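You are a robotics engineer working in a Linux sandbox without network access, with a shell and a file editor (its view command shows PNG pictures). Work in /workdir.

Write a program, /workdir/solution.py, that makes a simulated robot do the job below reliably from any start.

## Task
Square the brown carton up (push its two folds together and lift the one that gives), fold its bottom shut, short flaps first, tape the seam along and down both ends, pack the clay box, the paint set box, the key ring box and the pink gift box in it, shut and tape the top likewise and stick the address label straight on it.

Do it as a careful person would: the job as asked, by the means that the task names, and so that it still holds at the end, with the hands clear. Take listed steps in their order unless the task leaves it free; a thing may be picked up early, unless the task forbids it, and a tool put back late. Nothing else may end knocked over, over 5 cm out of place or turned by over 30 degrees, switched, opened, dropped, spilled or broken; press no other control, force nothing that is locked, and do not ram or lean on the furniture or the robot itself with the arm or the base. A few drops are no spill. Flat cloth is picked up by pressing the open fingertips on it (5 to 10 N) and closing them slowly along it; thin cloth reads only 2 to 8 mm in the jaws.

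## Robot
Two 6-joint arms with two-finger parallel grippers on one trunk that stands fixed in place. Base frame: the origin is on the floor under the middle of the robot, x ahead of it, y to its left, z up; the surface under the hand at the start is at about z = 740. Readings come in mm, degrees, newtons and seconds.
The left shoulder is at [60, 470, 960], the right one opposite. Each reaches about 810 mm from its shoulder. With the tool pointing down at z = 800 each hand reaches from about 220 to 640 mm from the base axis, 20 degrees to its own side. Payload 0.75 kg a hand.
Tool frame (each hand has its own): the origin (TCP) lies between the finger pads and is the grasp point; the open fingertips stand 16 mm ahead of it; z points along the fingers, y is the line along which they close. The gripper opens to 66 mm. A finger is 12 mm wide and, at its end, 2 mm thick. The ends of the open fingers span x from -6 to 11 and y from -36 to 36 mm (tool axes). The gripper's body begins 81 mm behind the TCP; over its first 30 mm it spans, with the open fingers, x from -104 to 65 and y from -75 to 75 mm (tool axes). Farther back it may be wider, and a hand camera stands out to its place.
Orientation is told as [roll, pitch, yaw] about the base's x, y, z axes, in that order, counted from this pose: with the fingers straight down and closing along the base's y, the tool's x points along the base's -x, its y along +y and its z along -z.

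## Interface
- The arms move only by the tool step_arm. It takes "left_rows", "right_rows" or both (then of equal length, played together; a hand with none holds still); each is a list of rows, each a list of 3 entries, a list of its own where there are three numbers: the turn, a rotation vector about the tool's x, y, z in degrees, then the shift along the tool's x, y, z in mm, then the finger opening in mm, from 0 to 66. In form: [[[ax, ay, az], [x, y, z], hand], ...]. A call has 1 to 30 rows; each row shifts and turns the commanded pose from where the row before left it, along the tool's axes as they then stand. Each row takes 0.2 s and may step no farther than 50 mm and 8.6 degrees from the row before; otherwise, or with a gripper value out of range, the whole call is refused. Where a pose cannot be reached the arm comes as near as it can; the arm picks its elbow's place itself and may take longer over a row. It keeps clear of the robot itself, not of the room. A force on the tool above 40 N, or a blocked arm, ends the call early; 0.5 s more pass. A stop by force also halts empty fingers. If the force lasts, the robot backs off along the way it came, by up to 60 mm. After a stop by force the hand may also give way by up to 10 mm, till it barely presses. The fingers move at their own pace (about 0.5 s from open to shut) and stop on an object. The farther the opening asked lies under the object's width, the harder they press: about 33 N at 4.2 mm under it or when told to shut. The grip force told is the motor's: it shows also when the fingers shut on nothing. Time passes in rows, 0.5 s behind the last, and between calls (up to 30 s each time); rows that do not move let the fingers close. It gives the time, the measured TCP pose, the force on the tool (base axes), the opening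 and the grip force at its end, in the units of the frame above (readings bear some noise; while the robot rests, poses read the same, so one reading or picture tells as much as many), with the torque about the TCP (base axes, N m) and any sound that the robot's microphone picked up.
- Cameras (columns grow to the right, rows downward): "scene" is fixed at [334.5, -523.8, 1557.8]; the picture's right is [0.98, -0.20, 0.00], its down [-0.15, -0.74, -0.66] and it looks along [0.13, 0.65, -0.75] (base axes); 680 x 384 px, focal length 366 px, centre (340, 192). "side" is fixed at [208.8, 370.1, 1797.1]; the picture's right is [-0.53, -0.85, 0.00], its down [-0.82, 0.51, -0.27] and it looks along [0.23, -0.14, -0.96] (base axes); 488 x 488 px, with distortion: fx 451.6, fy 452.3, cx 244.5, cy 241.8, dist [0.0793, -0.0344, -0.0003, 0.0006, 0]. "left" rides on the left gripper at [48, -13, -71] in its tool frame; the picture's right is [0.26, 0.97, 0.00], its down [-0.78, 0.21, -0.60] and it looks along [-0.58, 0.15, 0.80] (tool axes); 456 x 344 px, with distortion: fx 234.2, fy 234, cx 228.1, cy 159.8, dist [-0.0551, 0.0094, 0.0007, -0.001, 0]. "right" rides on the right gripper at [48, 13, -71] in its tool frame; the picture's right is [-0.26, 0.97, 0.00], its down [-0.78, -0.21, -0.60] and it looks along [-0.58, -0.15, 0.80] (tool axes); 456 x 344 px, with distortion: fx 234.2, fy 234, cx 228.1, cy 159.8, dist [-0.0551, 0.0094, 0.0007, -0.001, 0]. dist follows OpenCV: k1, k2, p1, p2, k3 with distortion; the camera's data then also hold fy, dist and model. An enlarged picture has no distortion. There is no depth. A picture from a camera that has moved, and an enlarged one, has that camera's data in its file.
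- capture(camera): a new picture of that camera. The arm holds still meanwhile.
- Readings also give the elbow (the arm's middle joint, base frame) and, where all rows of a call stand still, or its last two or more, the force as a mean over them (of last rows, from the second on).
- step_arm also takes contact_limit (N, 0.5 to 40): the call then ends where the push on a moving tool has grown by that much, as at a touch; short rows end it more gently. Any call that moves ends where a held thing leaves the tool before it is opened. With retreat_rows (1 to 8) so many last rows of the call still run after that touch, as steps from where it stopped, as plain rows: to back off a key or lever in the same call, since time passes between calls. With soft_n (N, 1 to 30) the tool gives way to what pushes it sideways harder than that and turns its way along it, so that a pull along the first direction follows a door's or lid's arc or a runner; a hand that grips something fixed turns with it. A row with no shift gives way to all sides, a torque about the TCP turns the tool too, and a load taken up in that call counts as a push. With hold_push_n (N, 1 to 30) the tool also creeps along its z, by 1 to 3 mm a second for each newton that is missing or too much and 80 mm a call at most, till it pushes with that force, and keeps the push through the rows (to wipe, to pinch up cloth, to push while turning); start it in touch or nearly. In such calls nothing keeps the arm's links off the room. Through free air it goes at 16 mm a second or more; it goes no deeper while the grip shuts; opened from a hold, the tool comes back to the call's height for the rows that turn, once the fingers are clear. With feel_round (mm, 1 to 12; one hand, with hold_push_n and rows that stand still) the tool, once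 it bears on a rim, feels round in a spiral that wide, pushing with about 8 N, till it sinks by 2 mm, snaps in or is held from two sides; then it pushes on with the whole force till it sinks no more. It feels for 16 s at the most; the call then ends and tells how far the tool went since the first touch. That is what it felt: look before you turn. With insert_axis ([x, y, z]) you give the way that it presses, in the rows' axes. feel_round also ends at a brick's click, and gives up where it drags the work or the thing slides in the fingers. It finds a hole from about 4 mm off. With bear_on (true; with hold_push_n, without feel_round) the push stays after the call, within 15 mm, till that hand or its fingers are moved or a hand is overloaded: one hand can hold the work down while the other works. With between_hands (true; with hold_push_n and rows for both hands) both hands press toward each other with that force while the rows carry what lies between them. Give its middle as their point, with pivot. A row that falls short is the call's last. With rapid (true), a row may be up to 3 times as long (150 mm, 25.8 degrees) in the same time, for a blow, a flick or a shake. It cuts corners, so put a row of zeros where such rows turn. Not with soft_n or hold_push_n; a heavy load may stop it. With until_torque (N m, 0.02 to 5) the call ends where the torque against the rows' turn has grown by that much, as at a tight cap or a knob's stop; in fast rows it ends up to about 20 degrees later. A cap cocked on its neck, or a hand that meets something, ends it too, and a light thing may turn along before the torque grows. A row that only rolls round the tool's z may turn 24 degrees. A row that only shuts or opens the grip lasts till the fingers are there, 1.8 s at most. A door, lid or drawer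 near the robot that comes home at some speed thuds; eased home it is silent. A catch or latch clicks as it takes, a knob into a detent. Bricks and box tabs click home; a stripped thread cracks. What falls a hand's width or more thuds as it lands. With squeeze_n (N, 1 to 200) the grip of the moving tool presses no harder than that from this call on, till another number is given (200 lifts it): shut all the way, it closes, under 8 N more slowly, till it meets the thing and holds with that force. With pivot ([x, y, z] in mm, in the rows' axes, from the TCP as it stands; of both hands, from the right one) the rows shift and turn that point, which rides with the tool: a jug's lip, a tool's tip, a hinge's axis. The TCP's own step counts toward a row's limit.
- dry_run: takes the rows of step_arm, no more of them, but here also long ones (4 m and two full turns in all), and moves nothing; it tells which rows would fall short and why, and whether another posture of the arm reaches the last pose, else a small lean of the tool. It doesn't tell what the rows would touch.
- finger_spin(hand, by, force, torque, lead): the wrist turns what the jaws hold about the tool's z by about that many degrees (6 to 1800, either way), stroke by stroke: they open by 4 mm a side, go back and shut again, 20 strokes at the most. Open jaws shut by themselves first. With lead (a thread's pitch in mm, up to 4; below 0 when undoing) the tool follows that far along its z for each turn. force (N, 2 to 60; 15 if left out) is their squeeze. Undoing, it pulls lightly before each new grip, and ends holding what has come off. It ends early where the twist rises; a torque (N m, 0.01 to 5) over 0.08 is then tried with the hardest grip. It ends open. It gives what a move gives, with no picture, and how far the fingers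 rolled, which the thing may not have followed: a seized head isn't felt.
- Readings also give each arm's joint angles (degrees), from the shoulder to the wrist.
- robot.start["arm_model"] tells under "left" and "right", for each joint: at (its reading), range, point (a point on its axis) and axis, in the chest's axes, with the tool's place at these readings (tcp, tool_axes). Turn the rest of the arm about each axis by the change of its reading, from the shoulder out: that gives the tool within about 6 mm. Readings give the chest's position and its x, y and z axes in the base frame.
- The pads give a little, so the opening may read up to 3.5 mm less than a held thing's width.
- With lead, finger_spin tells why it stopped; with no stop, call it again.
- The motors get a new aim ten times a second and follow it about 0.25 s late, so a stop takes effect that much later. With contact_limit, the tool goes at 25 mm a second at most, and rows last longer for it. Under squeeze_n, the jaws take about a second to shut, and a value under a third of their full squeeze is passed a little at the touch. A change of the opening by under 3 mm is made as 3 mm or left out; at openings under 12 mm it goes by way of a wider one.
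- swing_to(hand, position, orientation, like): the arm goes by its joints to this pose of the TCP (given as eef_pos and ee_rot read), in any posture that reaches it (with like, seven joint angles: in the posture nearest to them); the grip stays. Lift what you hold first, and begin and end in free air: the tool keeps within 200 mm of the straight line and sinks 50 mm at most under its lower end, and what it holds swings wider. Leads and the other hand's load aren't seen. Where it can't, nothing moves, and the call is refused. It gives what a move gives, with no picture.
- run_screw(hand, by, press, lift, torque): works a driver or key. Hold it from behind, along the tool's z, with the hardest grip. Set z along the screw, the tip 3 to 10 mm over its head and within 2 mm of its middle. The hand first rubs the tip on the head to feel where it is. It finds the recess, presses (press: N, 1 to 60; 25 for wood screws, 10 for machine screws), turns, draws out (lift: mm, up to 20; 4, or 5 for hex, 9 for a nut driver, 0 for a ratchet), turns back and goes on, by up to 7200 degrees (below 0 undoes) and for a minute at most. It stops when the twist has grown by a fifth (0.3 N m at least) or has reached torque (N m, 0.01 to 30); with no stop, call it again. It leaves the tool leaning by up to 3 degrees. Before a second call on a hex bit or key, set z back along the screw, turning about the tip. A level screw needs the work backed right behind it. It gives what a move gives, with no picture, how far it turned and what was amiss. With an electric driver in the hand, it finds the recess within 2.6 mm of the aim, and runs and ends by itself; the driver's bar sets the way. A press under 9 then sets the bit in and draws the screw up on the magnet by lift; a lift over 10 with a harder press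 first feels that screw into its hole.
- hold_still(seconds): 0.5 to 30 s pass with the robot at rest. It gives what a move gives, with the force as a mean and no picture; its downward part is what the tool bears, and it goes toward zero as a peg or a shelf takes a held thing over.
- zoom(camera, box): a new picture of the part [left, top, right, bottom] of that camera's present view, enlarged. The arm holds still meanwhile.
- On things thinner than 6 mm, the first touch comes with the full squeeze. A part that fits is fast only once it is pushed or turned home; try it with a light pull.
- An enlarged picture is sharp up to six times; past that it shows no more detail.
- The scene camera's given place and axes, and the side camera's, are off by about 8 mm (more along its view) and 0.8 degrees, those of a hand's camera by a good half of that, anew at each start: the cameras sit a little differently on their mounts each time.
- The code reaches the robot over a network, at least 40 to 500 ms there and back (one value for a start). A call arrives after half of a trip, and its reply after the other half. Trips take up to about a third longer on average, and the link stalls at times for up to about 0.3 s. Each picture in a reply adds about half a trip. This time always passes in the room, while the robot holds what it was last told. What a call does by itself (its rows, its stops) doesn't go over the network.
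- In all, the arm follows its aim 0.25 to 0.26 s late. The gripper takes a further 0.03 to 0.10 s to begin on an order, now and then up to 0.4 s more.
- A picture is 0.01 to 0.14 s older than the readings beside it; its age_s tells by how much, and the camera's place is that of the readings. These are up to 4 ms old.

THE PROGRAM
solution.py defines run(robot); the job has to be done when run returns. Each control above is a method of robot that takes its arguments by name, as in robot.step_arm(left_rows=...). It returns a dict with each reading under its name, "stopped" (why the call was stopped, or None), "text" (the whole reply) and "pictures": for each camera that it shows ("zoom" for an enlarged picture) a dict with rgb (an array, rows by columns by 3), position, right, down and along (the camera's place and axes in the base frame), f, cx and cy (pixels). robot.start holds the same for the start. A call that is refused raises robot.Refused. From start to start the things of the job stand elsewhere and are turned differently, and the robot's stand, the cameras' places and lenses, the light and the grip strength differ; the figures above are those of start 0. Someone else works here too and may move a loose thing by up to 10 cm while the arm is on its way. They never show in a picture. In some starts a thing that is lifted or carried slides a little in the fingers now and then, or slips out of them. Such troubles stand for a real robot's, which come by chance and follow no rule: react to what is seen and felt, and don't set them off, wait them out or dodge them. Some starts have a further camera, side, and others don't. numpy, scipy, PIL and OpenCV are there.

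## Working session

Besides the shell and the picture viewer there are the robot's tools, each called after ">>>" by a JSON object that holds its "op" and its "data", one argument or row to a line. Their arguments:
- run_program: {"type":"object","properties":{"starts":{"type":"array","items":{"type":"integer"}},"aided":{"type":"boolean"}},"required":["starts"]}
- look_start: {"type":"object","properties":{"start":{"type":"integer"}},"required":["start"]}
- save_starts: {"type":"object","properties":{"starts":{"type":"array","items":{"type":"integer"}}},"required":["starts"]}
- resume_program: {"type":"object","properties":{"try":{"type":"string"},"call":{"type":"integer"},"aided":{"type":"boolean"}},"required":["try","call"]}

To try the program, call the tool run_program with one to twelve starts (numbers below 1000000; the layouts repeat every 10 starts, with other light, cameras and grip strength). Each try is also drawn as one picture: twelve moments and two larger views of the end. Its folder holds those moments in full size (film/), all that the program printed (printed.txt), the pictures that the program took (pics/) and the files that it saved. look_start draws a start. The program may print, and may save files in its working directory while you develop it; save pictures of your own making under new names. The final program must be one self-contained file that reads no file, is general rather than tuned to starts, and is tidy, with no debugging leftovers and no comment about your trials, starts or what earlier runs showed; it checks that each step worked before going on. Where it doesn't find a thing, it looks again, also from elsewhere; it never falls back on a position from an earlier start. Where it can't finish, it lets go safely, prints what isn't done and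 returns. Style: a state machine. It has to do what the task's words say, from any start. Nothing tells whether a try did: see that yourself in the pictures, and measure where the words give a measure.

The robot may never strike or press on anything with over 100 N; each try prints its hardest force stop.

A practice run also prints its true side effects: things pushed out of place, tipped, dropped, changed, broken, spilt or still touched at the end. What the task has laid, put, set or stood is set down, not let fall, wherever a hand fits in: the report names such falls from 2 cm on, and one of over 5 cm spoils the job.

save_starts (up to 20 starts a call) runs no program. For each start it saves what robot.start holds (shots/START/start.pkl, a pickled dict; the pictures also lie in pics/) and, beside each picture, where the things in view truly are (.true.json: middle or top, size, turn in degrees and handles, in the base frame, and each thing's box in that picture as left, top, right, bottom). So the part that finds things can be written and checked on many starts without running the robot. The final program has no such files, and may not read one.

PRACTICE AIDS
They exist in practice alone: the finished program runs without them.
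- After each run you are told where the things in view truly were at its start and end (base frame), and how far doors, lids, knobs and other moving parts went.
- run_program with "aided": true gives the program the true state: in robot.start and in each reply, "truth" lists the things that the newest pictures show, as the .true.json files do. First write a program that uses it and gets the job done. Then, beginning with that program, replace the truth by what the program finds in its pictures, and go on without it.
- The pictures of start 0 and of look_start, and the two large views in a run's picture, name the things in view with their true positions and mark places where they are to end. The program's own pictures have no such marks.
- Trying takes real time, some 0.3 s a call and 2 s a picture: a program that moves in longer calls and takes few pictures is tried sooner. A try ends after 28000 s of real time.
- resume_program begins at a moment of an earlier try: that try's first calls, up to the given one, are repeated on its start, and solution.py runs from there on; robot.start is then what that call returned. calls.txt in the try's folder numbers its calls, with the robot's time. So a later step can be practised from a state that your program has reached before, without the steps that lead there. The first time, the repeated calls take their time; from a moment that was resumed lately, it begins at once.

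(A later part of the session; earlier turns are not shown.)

```bash
cd /workdir/dev; cat src/g_job.py | head -620
```

```text
# ----------------------------------------------------------------------------------------------------- the job

GOALS = SQUARED, BOTTOM, PACKED, TOP, LABELLED = ('square the carton up', 'shut and tape its bottom', 'pack the boxes',
                                                  'shut and tape its top', 'stick the label on')
CARTON = 'carton'
BOXES = (CLAY, PAINT, KEYS, GIFT)
SLOTS = {CLAY: (34, 7, 8), PAINT: (-33, 7, -8), GIFT: (34, 43, 0), KEYS: (-33, 39, 0)}  # aside, floor, the hand's tilt
FLAP_PUSH = 3  # at which a long flap gives
WALL_PUSH = 5.6  # with which the tape is pressed on to the end walls
GIVING = (0, .5, 2, 4.5, 7.5), (0, 2.7, 8.7, 16.3, 23.5)  # how far the gun prises the jaws open, and turns in them
LABEL_ASIDE = -18  # from the seam
SIGHTS = ((120, 40, 90), (180, 40, 120), (200, 40, -120), (60, 55, 30), (100, 40, -90), (140, 40, -60),
          (140, 40, -30), (80, 40, 90), (80, 40, 120))  # bearing, slope and spin of the left camera in calibrating


def check(condition, complaint):
    if not condition:
        raise Trouble(complaint)


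class Job(Rig):
    """Each state does one step, checks it and returns the next state."""

    def __init__(self, robot):
        super().__init__(robot)
        self.carton = None
        self.or_else = ()  # how the carton lies if it has not been stood up
        self.place = {}  # of the things: x, y, heading, height
        self.tries = 0  # how often the present step has failed
        self.aside = 0  # how far from the middle of the folds the hands take the flat carton
        self.table_error = np.zeros(2)  # how much too high each hand takes the table to be
        self.front = None  # the table reaches at least this near to the robot
        self.home = None  # where the tape gun belongs
        self.grasp = None  # of the tape gun, while it is held
        self.snug = None  # the jaws' opening while the gun hangs straight
        self.taped = set()  # the carton's stances in which the gun has been over it
        self.label_error = None  # how far the label in the hand is shifted and turned
        self.resumption = None  # the state to go on with after a mishap
        self.unpacked = list(BOXES)
        self.done = set()
        self.state = self.calibrate

    # ---- knowing where things are

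    def expect(self, carton, *or_else):
        self.carton, self.or_else = carton, or_else
        self.obstacles[CARTON] = carton.block

    def note(self, name, x):
        self.place[name] = x
        self.obstacles[name] = room_taken(name, x)

    def find(self, name, side, near, reach, views=(), distance=330):
        """Find a thing in the views given; look again from other sides until it is plain to see."""
        views = list(views)
        for bearing, slope in ((180, 85), (200, 55), (140, 60), (250, 65), (100, 70), (None, None)):
            if views:
                result = locate(views, name, near, reach)
                if result.share > .6 and result.count > 45 and result.doubt[:2].max() < 2:
                    return self.note(name, result.x)
                if result.share > .4:
                    near = result.x
            if slope:
                views += self.look(side, vec(*near[:2], KINDS[name].height), bearing * -MIRROR[side], slope, distance)
        raise Trouble(f'the {name} is not to be seen')

    def see_carton(self, *others, sides=SIDES):
        """Measure the carton, which is as expected or like one of the others, though perhaps shifted."""
        guesses, views = (self.carton, *others, *self.or_else), []
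        middle = self.carton.block.centre + Z * self.carton.block.half[2] / 2
        for bearing, slope, enough in ((125, 62, .53), (170, 50, .47), (85, 50, .42)):
            for side in sides:
                views += self.look(side, middle, bearing * -MIRROR[side], slope, 390)
            views += self.close_ups(middle, 520)
            results = {stance: locate_carton(views, [guess for guess in guesses if guess.stance == stance])
                       for stance in {guess.stance for guess in guesses}}
            stance, result = max(results.items(), key=lambda item: item[1].share + .05 * (item[0] == self.carton.stance))
            if result.share > enough and result.doubt[:2].max() < 2:
                self.expect(Carton(stance, *result.x))
                return self.carton
        raise Trouble('the carton is not to be seen')

    # ---- getting ready

    def calibrate(self):
        self.obstacles = {'things': Block((500, 0, TABLE + 40), (500, 1300, 90))}
        self.park(*SIDES)
        views = [self.picture(name) for name in self.fixed]
        ahead = (SHOULDER[LEFT] + SHOULDER[RIGHT]) / 2 + vec(370, 100, 0)
        x = search(views, lying_carton, [vec(*ahead[:2], a, 2) for a in range(60, 121, 6)], kraft, 160, 13)
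        x = fit(views, lying_carton, x, (30, 30, 8, .01), kraft, (20, 12, 8, 6)).x
        middle = Carton(LYING, *x).block.centre
        views = self.close_ups(middle, 520)
        for side in SIDES:
            m = -MIRROR[side]
            for bearing, slope, spin in SIGHTS:
                try:
                    self.go(side, self.viewpoint(side, middle + Y * 15 * m, bearing * m, slope, spin * m, 400))
                except Unreachable:
                    continue
                views.append(self.picture(side))
            self.park(side)
        result = self.fit_errors(views, x)
        check(result.share > .75, 'the pictures of the flat carton do not agree')
        self.expect(Carton(LYING, *result.x[:3], 2))
        return self.survey

    def survey(self):
        for side, names, y in ((LEFT, BOXES + (BOARD,), 420), (RIGHT, (LABEL, GUN), -340)):
            middle = vec(self.carton.centre[0] + 20, y, TABLE + 30)
            views = []
            for along, bearing in ((-70, 180), (70, 180), (0, 230)):
                views += self.look(side, middle + Y * along, bearing * -MIRROR[side], 85 - abs(bearing - 180) / 2, 370)
            for name in names:
                self.find(name, side, middle - X * 60 * (name == GUN), 190, views)
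            self.park(side)
        del self.obstacles['things']
        self.front = max(self.place[GUN][0] - 101, self.carton.centre[0] - 130)
        self.home = self.place[GUN]
        return self.slide

    # ---- squaring up

    def elbow_room(self, pairs):
        blocks = [block for name, block in self.obstacles.items() if name not in (CARTON, GUN)]
        return min(clearance(pose, blocks) for pair in pairs for pose in pair)

    def opened_place(self, aside):
        """Where the carton is to lie once it is open."""
        places = [Carton(LYING, max(395, self.front + 90), self.place[LABEL][1] + dy, 90, 2) for dy in range(270, 229, -8)]
        return max(places, key=lambda place: min(14, self.elbow_room(chisels(place, a, aside) for a in (60, 100))))

    def room_to_open(self, flat, goal, aside):
        """How far the card and both hands stay from all else if the carton is squared up from this place."""
        rim = flat.block.centre + lattice(-flat.block.half, flat.block.half, 25) @ flat.block.R.T
        return min([self.elbow_room(opening_path(flat, goal, aside, (2, 20, 35)) + [chisels(flat, 2, aside, 7)])]
                   + [block.distance(rim).min() + 4 for block in self.blocks(but=(CARTON, GUN))[1:]])

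    def slide(self):
        """Drag the flat carton to where both hands have room at its folds."""
        flat = self.see_carton(*[self.carton.folded(skew=skew) for skew in (2, 25, 50, 75)])
        if flat.skew > 65:
            return self.stand_up
        opened = {aside: self.opened_place(aside) for aside in (0, -15, -30)}

        def room(place, aside):
            return self.room_to_open(place, opened[aside], aside)

        self.aside = max(opened, key=lambda aside: min(room(flat, aside), 10) + aside / 30)
        if room(flat, self.aside) > 5 or flat.skew > 18:
            return self.square
        places = [(Carton(LYING, x, flat.centre[1] + dy, turn, 2), aside) for aside in (0, -30) for turn in (82, 90, 98)
                  for x in np.arange(max(345, self.front + 30), flat.centre[0] + 15, 12) for dy in range(-36, 37, 9)]
        goal, aside = max(places, key=lambda place: min(room(*place), 16)
                          - norm((place[0].numbers - flat.numbers)[:3] * (1, 1, 2)) / 60)
        if room(goal, aside) < room(flat, self.aside) + 3:
            return self.square
        for side, pose in zip(SIDES, pressers(flat, 0, 60)):
            self.go(side, pose)
        self.move_both(pressers(flat, 0, 8), pressers(flat, 10), step=8)
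        self.move_both(pressers(flat.toward(goal, .1), 10, 0, flat), pressers(goal, 10, 0, flat), step=5, turn=1)
        self.move_both(pressers(goal, 0, 3), pressers(goal, 0, 60), step=12)
        self.expect(goal)
        return self.slide

    def chisel_edges(self):
        return np.array([self.arm[side].point(edge) for side, edge in zip(SIDES, CHISEL_EDGES)])

    def part_walls(self):
        """Start the flat carton opening. Its walls part only if the fingertips bear at the height of the hinges."""
        flat, aside = self.carton, self.aside

        def span():
            return norm(np.subtract(*self.chisel_edges()))

        def let_go(complaint):
            self.move_both(chisels(flat, 2, aside, 2, lifts, 0), chisels(flat, 2, aside, 7, lifts + 60, 0), step=8)
            raise Trouble(complaint)

        self.move_both(chisels(flat, 2, aside, 7, (8, 2), 0), step=12)
        self.move_both(chisels(flat, 2, aside, 7, (-4, -12), 0), step=2.5)
        self.table_error = self.chisel_edges()[:, 2] - TABLE - (1.9, .5)
        lifts = self.table_error + (0, (-.4, -1.6, .8)[self.tries % 3])
        self.move_both(chisels(flat, 2, aside, 7, lifts + (2, 3), 0), chisels(flat, 2, aside, 6, lifts, 0), step=3)
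        self.settle(*SIDES, within=1)
        self.move_both(chisels(flat, 2, aside, -2.5, lifts, 0), chisels(flat, 2, aside, -2.5, lifts, .3), step=2)
        if span() < LENGTH + WIDTH - 7:
            let_go('a fingertip has missed its fold')
        effort = min(1.4, 1.2 + self.tries / 10)
        self.move_both(chisels(flat, 2, aside, 0, lifts, effort))
        closed = span()
        self.move_both(*[chisels(flat, angle, aside, 0, lifts, np.interp(angle, (10, 21), (effort, 1)))
                         for angle in (2.5, 3, 3.5, *range(4, 22))])
        if closed < LENGTH + WIDTH - 12 or not 3 < closed - span() < 16:
            self.move_both(*[chisels(flat, angle, aside, 0, lifts, .3 + angle / 60) for angle in range(20, 1, -2)])
            let_go('the walls did not part')

    def square(self):
        """Push the folds together, lift the one that gives, and bend the walls past square so that they stay open."""
        flat, goal, aside = self.carton, self.opened_place(self.aside), self.aside
        first = flat.skew if flat.skew > 7 else 2
        for side, pose in zip(SIDES, chisels(flat, first, aside, 7, (60, 60), 0)):
            self.go(side, pose)
        if first == 2:
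            self.part_walls()
        else:
            self.move_both(chisels(flat, first, aside, 7, self.table_error, 0), step=8)
            self.settle(*SIDES)
            self.move_both(chisels(flat, first, aside, -2, self.table_error, .3), step=2)
        self.move_both(*opening_path(flat, goal, aside, np.arange(max(first, 20) + 2, 102, 2.5), self.table_error))
        self.shift(LEFT, goal.t * 12 + Z * 12, goal.t * 30 + Z * 60, goal.t * 70 + Z * 70, step=12)
        self.move(RIGHT, *[chisels(goal, angle, aside)[1] for angle in (*range(104, 133, 4), *range(128, 99, -4))])
        self.move(RIGHT, *[chisels(goal, angle, aside, 2, (0, -3), 0)[1] for angle in range(96, 71, -3)], step=4)
        self.shift(RIGHT, Z * 50 - goal.t * 40)
        self.expect(goal.folded(skew=74))
        return self.slide

    def stand_up(self):
        """Pinch the top wall by its bottom flap and tip the tube on end, bottom up."""
        lying = self.carton
        goal = Carton(UPTURNED, max(385, self.front + 60), 32, 108, 74)
        start = lying.point(70 - WIDTH * cos(lying.skew), -47, TABLE + CARD + WIDTH * sin(lying.skew) + CARD / 2)
        end = goal.point(70 - WIDTH / 2 * cos(goal.skew), WIDTH / 2 * sin(goal.skew) + CARD / 2, goal.short_hinge - 1)

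        def hand(point, pitch, jaw, carton=lying):
            return placed(point, axes_zx(carton.w * cos(pitch) - Z * sin(pitch), carton.t), jaw)

        self.park(RIGHT)
        self.go(LEFT, hand(start - lying.w * 110 + Z * 60, 18, 44))
        self.move(LEFT, *[hand(start - lying.w * back, pitch, 44) for back, pitch in ((95, 18), (22, 15), (0, 7))], step=12)
        self.grip(LEFT, 0)
        check(1 < self.left.opening < 8, 'the wall is not between the fingers')
        self.expect(goal, lying, lying.folded(skew=35))
        path = []
        for share in np.linspace(0, 1, 18):
            pitch = 7 + 83 * share
            point = (start + (end - start) * share) * (1, 1, 0) + Z * (TABLE + 14 + 172 * sin(pitch) + 150 * cos(pitch))
            path.append(hand(point, pitch, 0, lying.toward(goal, share)))
        self.move(LEFT, *path, step=12, turn=4)
        self.move(LEFT, hand(end, 90, 0, goal), step=4)
        self.grip(LEFT, 24)
        self.move(LEFT, hand(end + Z * 40, 90, 24, goal),
                  placed(end + Z * 100 + goal.t * 20, axes_zx(leaning(goal.t, 20), goal.t)), step=10)
        return self.true_up

    def true_up(self):
        """Twist the skewed tube past square, so that it springs back to nearly square."""
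        carton = self.see_carton(self.carton.folded(skew=84))
        if carton.stance == LYING:
            return self.slide
        if carton.skew > 81:
            self.done.add(SQUARED)
            return self.crease
        for side, pose in zip(SIDES, end_holders(carton, carton.skew, 36)):
            self.go(side, raised(side, pose, 105))
        self.move_both([pose.shifted(Z * 60) for pose in end_holders(carton, carton.skew, 36)],
                       end_holders(carton, carton.skew, 36), *[end_holders(carton, carton.skew, 0)] * 3, step=12)
        check(all(1 < arm.opening < 8 for arm in self.arm.values()), 'an end wall is not between the fingers')
        self.move_both(end_holders(carton, 120 if carton.skew < 77 else 128, 0), end_holders(carton, 90, 0), turn=3)
        out = [pose.shifted(Z * 60) for pose in end_holders(carton, 90, 36)]
        self.move_both(*[end_holders(carton, 90, 36)] * 3, out, [raised(*hand, 45) for hand in zip(SIDES, out)], step=12)
        self.expect(carton.folded(skew=84))
        return self.true_up

    # ---- folding an end shut

    def taping_place(self):
        """Within reach of both arms, and so far from the label feeder that the gun's roll passes it."""
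        for shift in range(0, 40, 3):
            place = Carton(self.carton.stance, max(420, self.front + 68), self.place[LABEL][1] + 218 + shift,
                           141 + shift / 16, *self.carton.numbers[3:])
< truncated lines 272-330 >
...m.point(TIP)[2] < carton.top + 9 and norm(arm.pose.p - arm.aim.p) < 22 for arm in self.arm.values()),
              'the long flaps do not go down')

    def shut(self):
        """Fold both long flaps down, and hand them over to the left hand alone."""
        angles, ends = (-58, -22, 14, 48), vec((250,), (-150,))
        carton = self.see_carton(*[self.carton.folded(100, back, 100, front) for back in angles for front in angles])
        if norm(carton.point(ends, 0, 0) - self.taping_place().point(ends, 0, 0), axis=1).max() > 24:
            return self.realign if min(carton.flaps) > -25 else self.crease
        self.fold_long_flaps()
        self.move(LEFT, *[folder(carton, LEFT, angle) for angle in range(85, 10, -10)])
        self.shift(LEFT, carton.w * 20 + Z * 35)
        self.expect(carton.folded(100, 42, 100, 90))
        carton = self.see_carton(sides=(LEFT,))
        check(carton.flaps[1] > 20 and carton.flaps[3] > 70, 'a long flap has not folded')
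        self.go(LEFT, seam_holder(carton, 32, 88))
        self.move(LEFT, seam_holder(carton, 32, 43), seam_holder(carton, 10, 24, 5), seam_holder(carton, 0, 6, 9),
                  seam_holder(carton, 0, 2, 24), step=6)
        self.shift(RIGHT, ZERO, Z * 40 - carton.w * 60)
        self.expect(carton.folded(100, 90, 100, 90))
        check(self.left.point(TIP)[2] < carton.top + 8, 'the long flaps are not held shut')
        return self.fetch_gun

    # ---- taping

    def hold_gun(self, grasp):
        self.grasp, arm = grasp, self.right
        arm.spot, arm.load = grasp.point(ROLLER), (GUN_MASS, grasp.point(GUN_CENTRE))
        arm.held = np.column_stack([grasp.point(GUN_BALLS[:, :3]), GUN_BALLS[:, 3]])

    def roll(self, *stops, step=6, turn=2.5):
        self.move(RIGHT, *[taping(self.carton, self.grasp, *stop) for stop in stops], step=step, turn=turn)
        check(16 < self.right.opening < 32, 'the tape gun has left the hand')

    def roller_height(self):
        return self.right.point(self.right.spot)[2] - self.carton.top

    def see_grasp(self, views, spread):
        """Measure how the gun sits in the hand."""
        hand = self.right.pose

        def model(x):
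            gun = Grasp(*x).gun
            return posed(HANDLE_AND_TAPE, hand.p + hand.R @ gun.p, hand.R @ gun.R)

        result = fit(views, model, self.grasp._replace(give=0), spread, amber, (45, 28, 16, 9, 5, 3, 3), step=4)
        check(result.share > .35, 'the tape gun is not to be seen in the hand')
        self.hold_gun(Grasp(*result.x[:3]))

    def see_seam(self, first=-100):
        """Find the dark line between the flaps in a picture of the left hand, which looks along it."""
        view, carton = self.picture(LEFT), self.carton
        s, w = first + np.arange(0, 121, 6.), np.arange(-30, 30.1, .5)
        light = view.sample(brightness, view.project(carton.point(s[:, None, None], w[:, None], carton.top)))
        light = np.nan_to_num(light, nan=255) / np.median(np.nan_to_num(light, nan=255), 1)[:, None]
        dark = light.min(1) < .75
        if dark.sum() > 10:
            line, misses = np.polyfit(s[dark], w[light.argmin(1)][dark], 1, full=True)[:2]
            if misses < dark.sum():
                self.expect(Carton(carton.stance, *carton.point(0, line[1], 0)[:2],
                                   carton.heading - heading((1, line[0])), *carton.numbers[3:]))
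        return view

    def gun_path(self, place, grasp, lift):
        """The way to rear the gun up, from the heading nearest to its own with which the wrist can take it."""
        for yaw in np.arange(place[2], place[2] - 25, -1):
            path = propping((*place[:2], yaw), self.home, grasp, lift)
            if all(self.right.postures(pose, 1, 4) for pose in path):
                return path
        raise Unreachable('the hand cannot turn to the tape gun')

    def fetch_gun(self):
        self.find(GUN, RIGHT, self.place[GUN], 130)
        path = self.gun_path(self.place[GUN], PICK, 1)
        pick = path[0].having(jaw=44)
        check(clearance(pick, [self.obstacles[LABEL]]) > -2, 'the tape gun lies too near the label feeder')
        self.go(RIGHT, pick.shifted(Z * 70))
        self.move(RIGHT, pick, step=8)
        self.settle(RIGHT)
        self.grip(RIGHT, 0)
        check(18 < self.right.opening < 25, 'the handle is not between the fingers')
        del self.obstacles[GUN]
        self.right.load = (.4, NIP)
        self.move(RIGHT, *path[1:], step=12)
        self.hold_gun(Grasp())
        self.shift(RIGHT, Z * 60, step=12)
        self.play({RIGHT: joint_path(self.right, [self.right.posture, GUN_UP, GATES[1]], 0, 30, 5)})
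        self.swing(RIGHT, GATES[-1])
        return self.tape_first_end

    def carry_gun(self, *stop):
        q = self.right.solve(taping(self.carton, self.grasp, *stop), GATES[-1])
        self.play({RIGHT: joint_path(self.right, [self.right.posture, q], 0, 30, 5)})

    def press_wall(self, end, first, last):
        """Press the tape on to an end wall at spots from the first height and lean to the last, zigzag over its middle."""
        inward, s, sag, rips = -self.carton.t * end, 124, 0, []

        def press(*stops, step=3):
            self.roll(*[((s + off) * end, height + sag, lean * end, inward * push, 0, aside) for off, push in stops],
                      step=step, turn=2)
            rips.append(self.heard('rip'))
            self.hold_gun(self.grasp._replace(give=-end * np.interp(self.right.opening - self.snug, *GIVING)))

        height, lean, aside = *first, 0
        press((19, 0), step=8)
        for height, lean, aside in np.column_stack([np.linspace(first, last, 6), np.tile((5, -5), 3) + end + 1]):
            press((6, 0), (1, 2))
            for _ in range(5):
                sag = np.clip(sag - .6 * (self.roller_height() - height), -10, 12)
                press((0, WALL_PUSH))
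                lacking = WALL_PUSH - self.right.pressing(inward)
                s = np.clip(s - 1.5 * lacking, 116, 132)
                if lacking < .5 and abs(self.roller_height() - height) < 4:
                    break
            self.shift(RIGHT, -inward * 6)
        self.shift(RIGHT, Z * 4 - inward * 8)
        self.hold_gun(self.grasp._replace(give=0))
        check(any(rips) or self.carton.stance in self.taped, 'no tape came off on an end wall')

    def tape_first_end(self):
        self.carry_gun(-160, 40, -20)
        self.snug = self.right.opening
        self.see_grasp([self.see_seam()], (6, 8, 4, .1))
        self.press_wall(-1, (-47, 54), (-13, 62))
        self.roll((-140, 14, -50, ZERO, -6), (-135, 32, -25, ZERO, -10), (-110, 34, 0, ZERO, -10))
        return self.tape_seam

    def tape_seam(self):
        self.see_grasp([self.see_seam()], (5, .1, .1, .1))
        carton = self.carton
        self.roll((-97, 22, 0), (-97, 9, 0, -Z * 8), step=3)
        height = self.roller_height()
        self.roll((-97, height, 0, -Z * 12), (-14, height, 0, -Z * 12), step=5)
        self.shift(LEFT, ZERO, Z * 30, carton.t * 85)
        self.see_grasp([self.see_seam(-12)], (5, .1, .1, .1))
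        carton = self.carton
        self.shift(LEFT, Z * 30 + carton.w * 170 - carton.t * 85)
        self.roll((0, height, 0, -Z * 12), (110, height, 27, -Z * 12), step=5)
        self.roll(*[(105, height, 48 - 2 * push, -Z * push) for push in np.arange(9.5, 4, -.7)])
        self.go(LEFT, top_holder(carton, 35).shifted(carton.w * 40))
        self.move(LEFT, top_holder(carton, 8))
        self.move(LEFT, top_holder(carton, 2, 24), step=5)
        self.roll((104, 30, 45), (140, 30, 60))
        return self.tape_last_end

    def tape_last_end(self):
        self.press_wall(1, (-13, 72), (-47, 62))
        self.roll((144, 0, 54), (190, 45, 42, ZERO, -5), step=8)
        self.shift(LEFT, ZERO, Z * 50)
        self.park(LEFT)
        self.roll((150, 50, 10, ZERO, -8), step=20, turn=4)
        self.taped.add(self.carton.stance)
        return self.return_gun

    def return_gun(self):
        arm, home = self.right, self.home
        self.hold_gun(self.grasp._replace(give=0))
        path = self.gun_path(home, self.grasp, 2)[::-1]
        self.play({RIGHT: joint_path(arm, [arm.posture, GATES[-1]], 0, 30, 5)})
        self.swing(RIGHT, GATES[1])
        above = arm.solve(path[0].shifted(Z * 60), GUN_UP)
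        self.play({RIGHT: joint_path(arm, [arm.posture, GUN_UP, above], 0, 30, 5)})
        self.move(RIGHT, path[0], step=10)
        arm.load, arm.held, arm.spot = (.4, NIP), EMPTY, TIP
        self.move(RIGHT, *path[1:], step=12)
        arm.load, self.grasp = NO_LOAD, None
        self.note(GUN, home)
        self.grip(RIGHT, 50)
        self.shift(RIGHT, Z * 80)
        return self.inspect_tape

    def tape_gaps(self):
        """The number of spots along the seam and down the ends that are no warmer in colour than the card beside them."""
        carton = self.see_carton(self.carton.folded(100, 45, 100, 45))
        views = self.close_ups(carton.point(0, 0, carton.top), 400)
        for side, end in zip(SIDES, (1, -1)):
            views += self.look(side, carton.point(85 * end, 0, carton.top - 10), heading(carton.t * end - carton.w * .6), 45, 270)
        spots = [(carton.point(s, 0, carton.top), Z) for s in np.linspace(-100, 100, 12)]
        spots += [(carton.point(113.5 * end, 0, carton.top - down), carton.t * end) for end in (1, -1) for down in (14, 31, 48)]
        gaps = 0
        for spot, out in spots:
            across = spot + np.outer((-12, -7, 7, 12, -48, -40, 40, 48), carton.w)
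            warm = [view.sample(warmth, view.project(across)) for view in views if unit(view.pose.p - spot) @ out > .25]
            excess = [w[:4].mean() - np.median(w[4:]) for w in warm if np.isfinite(w).all()]
            gaps += bool(excess) and max(excess) < .05
        return gaps

    def inspect_tape(self):
        self.find(GUN, RIGHT, self.home, 130)
        check(not self.tape_gaps(), 'the tape has gaps')
        self.done.add(BOTTOM if self.carton.stance == UPTURNED else TOP)
        return self.flip if self.carton.stance == UPTURNED else self.fetch_label

    # ---- packing

    def flip(self):
        """Turn the carton over between the hands, in the air."""
        carton = self.see_carton()
        place = Carton(UPTURNED, max(392, self.front + 55), 32, carton.heading)
        low = TABLE + 77

        def check_hold():
            left, right = (arm.pose.p - arm.aim.p for arm in (self.left, self.right))
            check((right - left) @ carton.w < 13, 'the carton is not between the hands')

        self.take_between_hands(842, 0)
        self.move_both(flippers(carton, 870, 0, 20), flippers(place, 938, 0, 0), step=10, turn=3)
        check_hold()
        self.expect(Carton(UPRIGHT, *place.numbers[:3]))
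        self.move_both(*[flippers(place, 938, turn, 0) for turn in (45, 90, 135, 180)], turn=5)
        check_hold()
        self.move_both(flippers(place, 890, 180, 15), flippers(place, low + 13, 180, 27), step=10, turn=3)
        self.move_both(flippers(place, low, 180, 27), step=3)
        self.release_between_hands(low)
        return self.spread

    def spread(self):
        """Bend the long flaps outward, to make room for the hand."""
        if self.carton.stance == UPTURNED:
            return self.flip
        carton = self.see_carton(self.carton.folded(0, -55, 0, -55))
        if max(carton.flaps[1], carton.flaps[3]) < -40:
            return self.take_box
        for side, pose in zip(SIDES, spreaders(carton, 9, 105)):
            self.go(side, pose)
        self.move_both(spreaders(carton, 16, 60), step=12)
        self.move_both(*[spreaders(carton, angle, 52, np.clip(1 - angle / 4, 0, 7)) for angle in range(5, -121, -5)])
        self.move_both(*[spreaders(carton, angle) for angle in range(-110, -30, 10)])
        self.move_both([arm.aim.shifted(Z * 60) for arm in self.arm.values()])
        self.expect(carton.folded(0, -55, 0, -55))
        return self.spread

    def box_grip(self, name):
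        """The pose from which to take a box across its width, with the most room for the fingers."""
        (x, y, yaw, _), (length, width, height) = self.place[name], SIZES[name]
        on_board = self.obstacles[BOARD].distance(vec(x, y, TABLE + 4)) < 0
        top = vec(x, y, TABLE + 9 * on_board + height + 1)
        others = [self.obstacles[other] for other in self.obstacles if other not in (name, BOARD)]
        homeward = unit((SHOULDER[LEFT] + Y * 100 - top) * (1, 1, 0))
        ways = [rot(Z, yaw + turn) @ X for turn in range(0, 360, 90 if length == width else 180)]
        poses = [Pose(top, axes_zx(leaning(way, 12), way), min(66, width + 16)) for way in ways]
        poses = [pose for pose in poses if self.left.postures(pose.shifted(Z * 60), 1, 6)]
        check(poses, f'the {name} is out of reach')
        return max(poses, key=lambda pose: min(clearance(pose, others), 3) + pose.R[:, 0] @ homeward)

    def take_box(self):
        if not self.unpacked:
            self.done.add(PACKED)
            return self.true_up
        name = self.unpacked[0]
        self.park(RIGHT)
        self.find(name, LEFT, self.place[name], 130)
        pick = self.box_grip(name)
        self.go(LEFT, pick.shifted(Z * 70).having(jaw=66))
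        self.move(LEFT, pick.shifted(Z * 34), step=10)
        kind, found = KINDS[name], self.place[name]
        now = fit([self.picture(LEFT)], kind.at, found, (4, 4, 2, 1), kind.colour, (9, 5, 3, 3), step=3)
        if now.share < .4 or norm((now.x - found)[:2]) > 7:
            self.shift(LEFT, Z * 70)
            return self.take_box
        self.move(LEFT, pick.shifted((now.x - found)[:3] * (1, 1, 0)), step=6)
        self.settle(LEFT)
        self.grip(LEFT, 0)
        check(abs(self.left.opening - SIZES[name][1] + 1) < 5, f'the {name} is not between the fingers')
        self.left.held = np.array([(x, 0, 18, 34) for x in (-30, 0, 30)], float)
        del self.obstacles[name]
        self.shift(LEFT, Z * 60, step=10)
        return self.put_box

    def put_box(self):
        """The two long boxes go on the carton's floor, the two small ones on those; all keep clear of the short flaps."""
        name, carton = self.unpacked[0], self.carton
        (_, width, height), (aside, floor, tilt) = SIZES[name], SLOTS[name]
        put = Pose(carton.point(0, aside - .3 * tilt, TABLE + floor + height + 5 + .4 * abs(tilt)),
                   rot(carton.t, -tilt) @ axes_zx(leaning(carton.t, 12), carton.t), 0)
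        self.go(LEFT, put.shifted(Z * (985 - put.p[2])))
        self.move(LEFT, put.shifted(Z * 32))
        try:
            self.move(LEFT, put, step=5)
        except Stopped:
            check(self.left.pose.p[2] < put.p[2] + 26, f'the {name} does not go down')
        self.unpacked.pop(0)
        self.left.held = EMPTY
        self.grip(LEFT, width + 8)
        self.shift(LEFT, Z * 30 - carton.w * tilt / 2, Z * (930 - put.p[2]), step=12)
        self.see_carton(sides=(LEFT,))
        return self.take_box

    # ---- the label
```

```bash
cd /workdir/dev; sed -n 268,334p src/g_job.py; echo ......; sed -n 620,750p src/g_job.py
```

```text
        """Within reach of both arms, and so far from the label feeder that the gun's roll passes it."""
        for shift in range(0, 40, 3):
            place = Carton(self.carton.stance, max(420, self.front + 68), self.place[LABEL][1] + 218 + shift,
                           141 + shift / 16, *self.carton.numbers[3:])
            if self.obstacles[LABEL].distance(place.point(np.arange(-260, -110, 5)[:, None], 0, place.top - 60)).min() > 36:
                break
        return place

    def crease(self):
        """Fold both short flaps right against their walls, so that they stay flat, and carry the carton to the tape."""
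        carton, goal = self.carton, self.taping_place()
        for side, pose in zip(SIDES, straddlers(carton, -52, -55)):
            self.go(side, raised(side, pose, 50))
        way = ((-48, -55), (-38, -55), (-10, -48), (6, -30), (9, 0), (9, 32))
        self.move_both(*[straddlers(carton, inside, depth) for inside, depth in way], step=9)
        self.move_both(*[straddlers(carton, 4, 32, 0)] * 4)
        check(all(4.5 < arm.opening < 14 for arm in self.arm.values()), 'a short flap is not folded against its wall')
        self.move_both(*[straddlers(carton.toward(goal, k), 4, 32 - 4 * (k < 1), 0) for k in np.linspace(0, 1, 9)],
                       step=9, turn=3)
        out = straddlers(goal, 9, -10)
        self.move_both(*[straddlers(goal, 9, 32)] * 3, out, [raised(*hand, 80, 20) for hand in zip(SIDES, out)], step=12)
        self.expect(goal.folded(100, carton.flaps[1], 100, carton.flaps[3]))
        return self.shut

    def take_between_hands(self, z, turn):
        carton = self.carton
        for side, pose, bent in zip(SIDES, flippers(carton, z + 28, turn, 25, 45, 0), (1, -1)):
            self.go(side, pose, bent)
        self.move_both(flippers(carton, z + 4, turn, 28, 25, 0), flippers(carton, z, turn, 28, 3, 0), step=6)
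        self.move_both(flippers(carton, z, turn, 28, 0, 4), flippers(carton, z, turn, 28), step=2)

    def release_between_hands(self, z):
        carton = self.carton
        self.move_both(flippers(carton, z, 180, 27, 2, 0), flippers(carton, z + 13, 180, 27, 30, 0), step=5)
        self.move_both(flippers(carton, z + 80, 180, 20, 60, 0))

    def realign(self):
        """Slide a half-shut carton that has been pushed away back to the tape."""
        goal, z = self.taping_place(), max(TABLE + 79, WAIST[self.carton.stance] - 20)
        self.take_between_hands(z, 180)
        self.move_both(flippers(goal, z + 3, 180, 28), flippers(goal, z, 180, 28), step=5, turn=1.5)
        self.expect(goal)
        self.release_between_hands(z)
        return self.shut

    def fold_long_flaps(self):
        """Both flaps go down at once, so that the pushes cancel."""
        carton, firsts = self.carton, dict(zip(SIDES, self.carton.flaps[1::2]))

        def hand(side, share, off):
            angle = firsts[side] + (92 - firsts[side]) * share
            push = min(FLAP_PUSH, 1 + (angle - firsts[side]) / 10) + 5 * ramp(angle, 84, 92)
            return folder(carton, side, angle, np.interp(angle, (-55, -24, 90), (65, 54, 50)), off, push * (off < 0))

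        ready = [folder(carton, side, first - 17, 88) if first < -25 else folder(carton, side, first, 66, 24)
                 for side, first in firsts.items()]
        for side, pose in zip(SIDES, ready):
            self.go(side, raised(side, pose, 50, 12))
        self.move_both(ready, step=12)
        self.move_both([hand(side, 0, 4) for side in SIDES], step=6)
        shares = np.linspace(0, 1, 4 + max(0, int(92 - min(firsts.values())) // 4))[1:]
        self.move_both(*[[hand(side, share, -2) for side in SIDES] for share in shares])
        check(all(arm.point(TIP)[2] < carton.top + 9 and norm(arm.pose.p - arm.aim.p) < 22 for arm in self.arm.values()),
              'the long flaps do not go down')

    def shut(self):
        """Fold both long flaps down, and hand them over to the left hand alone."""
......

    def fetch_label(self):
        carton = self.see_carton()
        self.find(LABEL, RIGHT, self.place[LABEL], 130)
        x, y, yaw, _ = self.place[LABEL]
        way = rot(Z, yaw) @ X
        pinch = label_holder(vec(x, y, KINDS[LABEL].height + 4) - way * 57, yaw, 30, 26)
        self.go(RIGHT, pinch.shifted(Z * 40 - way * 45), -1)
        self.move(RIGHT, pinch.shifted(Z * 10 - way * 30), step=10)
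        self.settle(RIGHT)
        self.move(RIGHT, pinch, step=5)
        self.settle(RIGHT)
        self.grip(RIGHT, 0)
        self.shift(RIGHT, Z * 12 - way * 5, Z * 23 - way * 7, step=4)
        self.shift(RIGHT, Z * 25 - way * 18, Z * 50, step=6)
        return self.see_label

    def label_hand(self, s, height, jaw=0):
        """The right hand's pose with the label's held edge at this place over the carton."""
        carton, (shift, twist) = self.carton, self.label_error
        return label_holder(carton.point(s, LABEL_ASIDE, carton.top + height) - shift, carton.heading - 180 - twist, 24, jaw)

    def see_label(self):
        """Measure how the label hangs from the fingers."""
        carton, self.label_error = self.carton, (ZERO, 0)
        self.move(RIGHT, self.label_hand(36, 110), self.label_hand(36, 95))
        self.settle(RIGHT)
        middle = carton.point(0, LABEL_ASIDE, carton.top + 60)
        views = self.look(LEFT, middle, 70, 60, 330) + self.close_ups(middle, 300)
        wanted = vec(*carton.point(36, LABEL_ASIDE, 0)[:2], carton.heading - 180, carton.top + 95, 15)
        starts = [wanted + np.eye(5)[2] * turn for turn in range(-24, 25, 8)]
        result = fit(views, hanging_label, search(views, hanging_label, starts, white, 24, 4), (8, 8, 8, 4, 6), white, step=5)
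        check(result.share > .4, 'the label is not in the hand')
        self.label_error = (result.x - wanted)[[0, 1, 3]], (result.x - wanted)[2]
        self.move(RIGHT, self.label_hand(36, 72), step=6)
        self.settle(RIGHT)
        return self.lay_label

    def lay_label(self):
        """Set the label's free edge on the carton, and lay the rest down after it."""
        stops = (38, 58), (44, 42), (50, 28), (53, 14), *[(54, 14, 14)] * 3
        self.move(RIGHT, *[self.label_hand(*stop) for stop in stops], step=5)
        out = -unit(self.right.aim.R[:, 2] * (1, 1, 0))
        self.shift(RIGHT, out * 22 + Z * 6, out * 10 + Z * 20, step=6)
        return self.press_label

    def press_label(self):
        """Dab the label down from end to end; a stroke would drag the carton along."""
        carton = self.carton
        R = axes_zy(leaning(rot(Z, 30) @ carton.t, 32), Z)

        def hand(s, height, push=0):
            return placed(carton.point(s, LABEL_ASIDE, carton.top + height), R, 0, -Z * push)

        dabs = [hand(s, *stop) for s in np.linspace(46, -52, 7) for stop in ((9,), (1, 5), (1, 5), (9,))]
        self.move(RIGHT, hand(55, 30), *dabs, hand(-30, 90), step=17, turn=7)
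        views = [self.picture(LEFT)] + self.close_ups(carton.point(0, 0, carton.top), 300)
        wanted = vec(*carton.point(-3, LABEL_ASIDE, 0)[:2], carton.heading, carton.top)
        result = fit(views, KINDS[LABEL].at, wanted, (8, 8, 8, 2), white, step=5)
        if result.share > .5 and abs(result.x[2] - carton.heading) < 6:
            self.done.add(LABELLED)

    # ---- after a mishap

    def withdraw(self, side):
        """Open a hand that carries nothing, and draw it back until it has room."""
        arm = self.arm[side]
        self.grip(side, min(66, arm.opening + 20))
        for way in [Z * 10] + [Z * 8 - arm.aim.R[:, 2] * 30] * 4 + [Z * 30] * 4:
            if self.space(side, arm.jaw).room(arm.posture)[0] > 15:
                return
            if arm.postures(arm.aim.shifted(way), np.sign(arm.posture[4])):
                self.shift(side, way, step=8)

    def recover(self):
        """Get the hands clear, and go back to a state that begins with a look."""
        for side, name in ((RIGHT, GUN), (LEFT, self.unpacked and self.unpacked[0])):
            arm = self.arm[side]
            if arm.has_dropped:
                self.note(name, vec(*arm.pose.p[:2], *self.place[name][2:]))
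                arm.load, arm.held, arm.spot, self.grasp = NO_LOAD, EMPTY, TIP, None
        if len(self.left.held):
            self.shift(LEFT, Z * max(0, 985 - self.left.aim.p[2]), step=10)
            return self.put_box
        if self.grasp:
            if self.right.posture[4] < 0:
                s = (self.right.point(self.right.spot) - self.carton.centre) @ self.carton.t
                self.shift(RIGHT, self.carton.t * np.sign(s) * 15 * (abs(s) > 110), Z * max(0, 45 - self.roller_height()))
            self.withdraw(LEFT)
            self.park(LEFT)
            return self.return_gun
        for side in (RIGHT, LEFT):
            self.withdraw(side)
        self.park(*SIDES)
        return self.resumption

    def let_go(self):
        """Set down what is still held, and leave the hands clear."""
        for side, arm in self.arm.items():
            with suppress(Trouble):
                if len(arm.held):
                    self.shift(side, Z * (TABLE + 20 - arm.aim.p[2]), step=5, contact_limit=12)
            with suppress(Trouble):
                self.withdraw(side)

    def run(self):
        back_to = {self.square: self.slide, self.stand_up: self.true_up, self.crease: self.true_up, self.flip: self.spread,
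                   self.put_box: self.take_box, self.see_label: self.fetch_label, self.lay_label: self.press_label}
        back_to.update(dict.fromkeys((self.realign, self.fetch_gun, self.tape_first_end, self.tape_seam,
                                      self.tape_last_end, self.return_gun, self.inspect_tape), self.shut))
        visits, failures = Counter(), Counter()
        while self.state:
            state, step = self.state, (self.state, len(self.done), len(self.unpacked))
            visits[step] += 1
            self.tries = failures[step]
            if self.tries > 4 or visits[step] > 14:
                self.let_go()
                break
            try:
                self.state = state()
            except Trouble as trouble:
                print(f'{state.__name__}: {trouble}')
                failures[step] += 1
                if state != self.recover:
                    self.resumption = back_to.get(state, state)
                self.state = self.recover
        undone = [goal for goal in GOALS if goal not in self.done]
        print('Not done: ' + '; '.join(undone) if undone else 'All done.')
```

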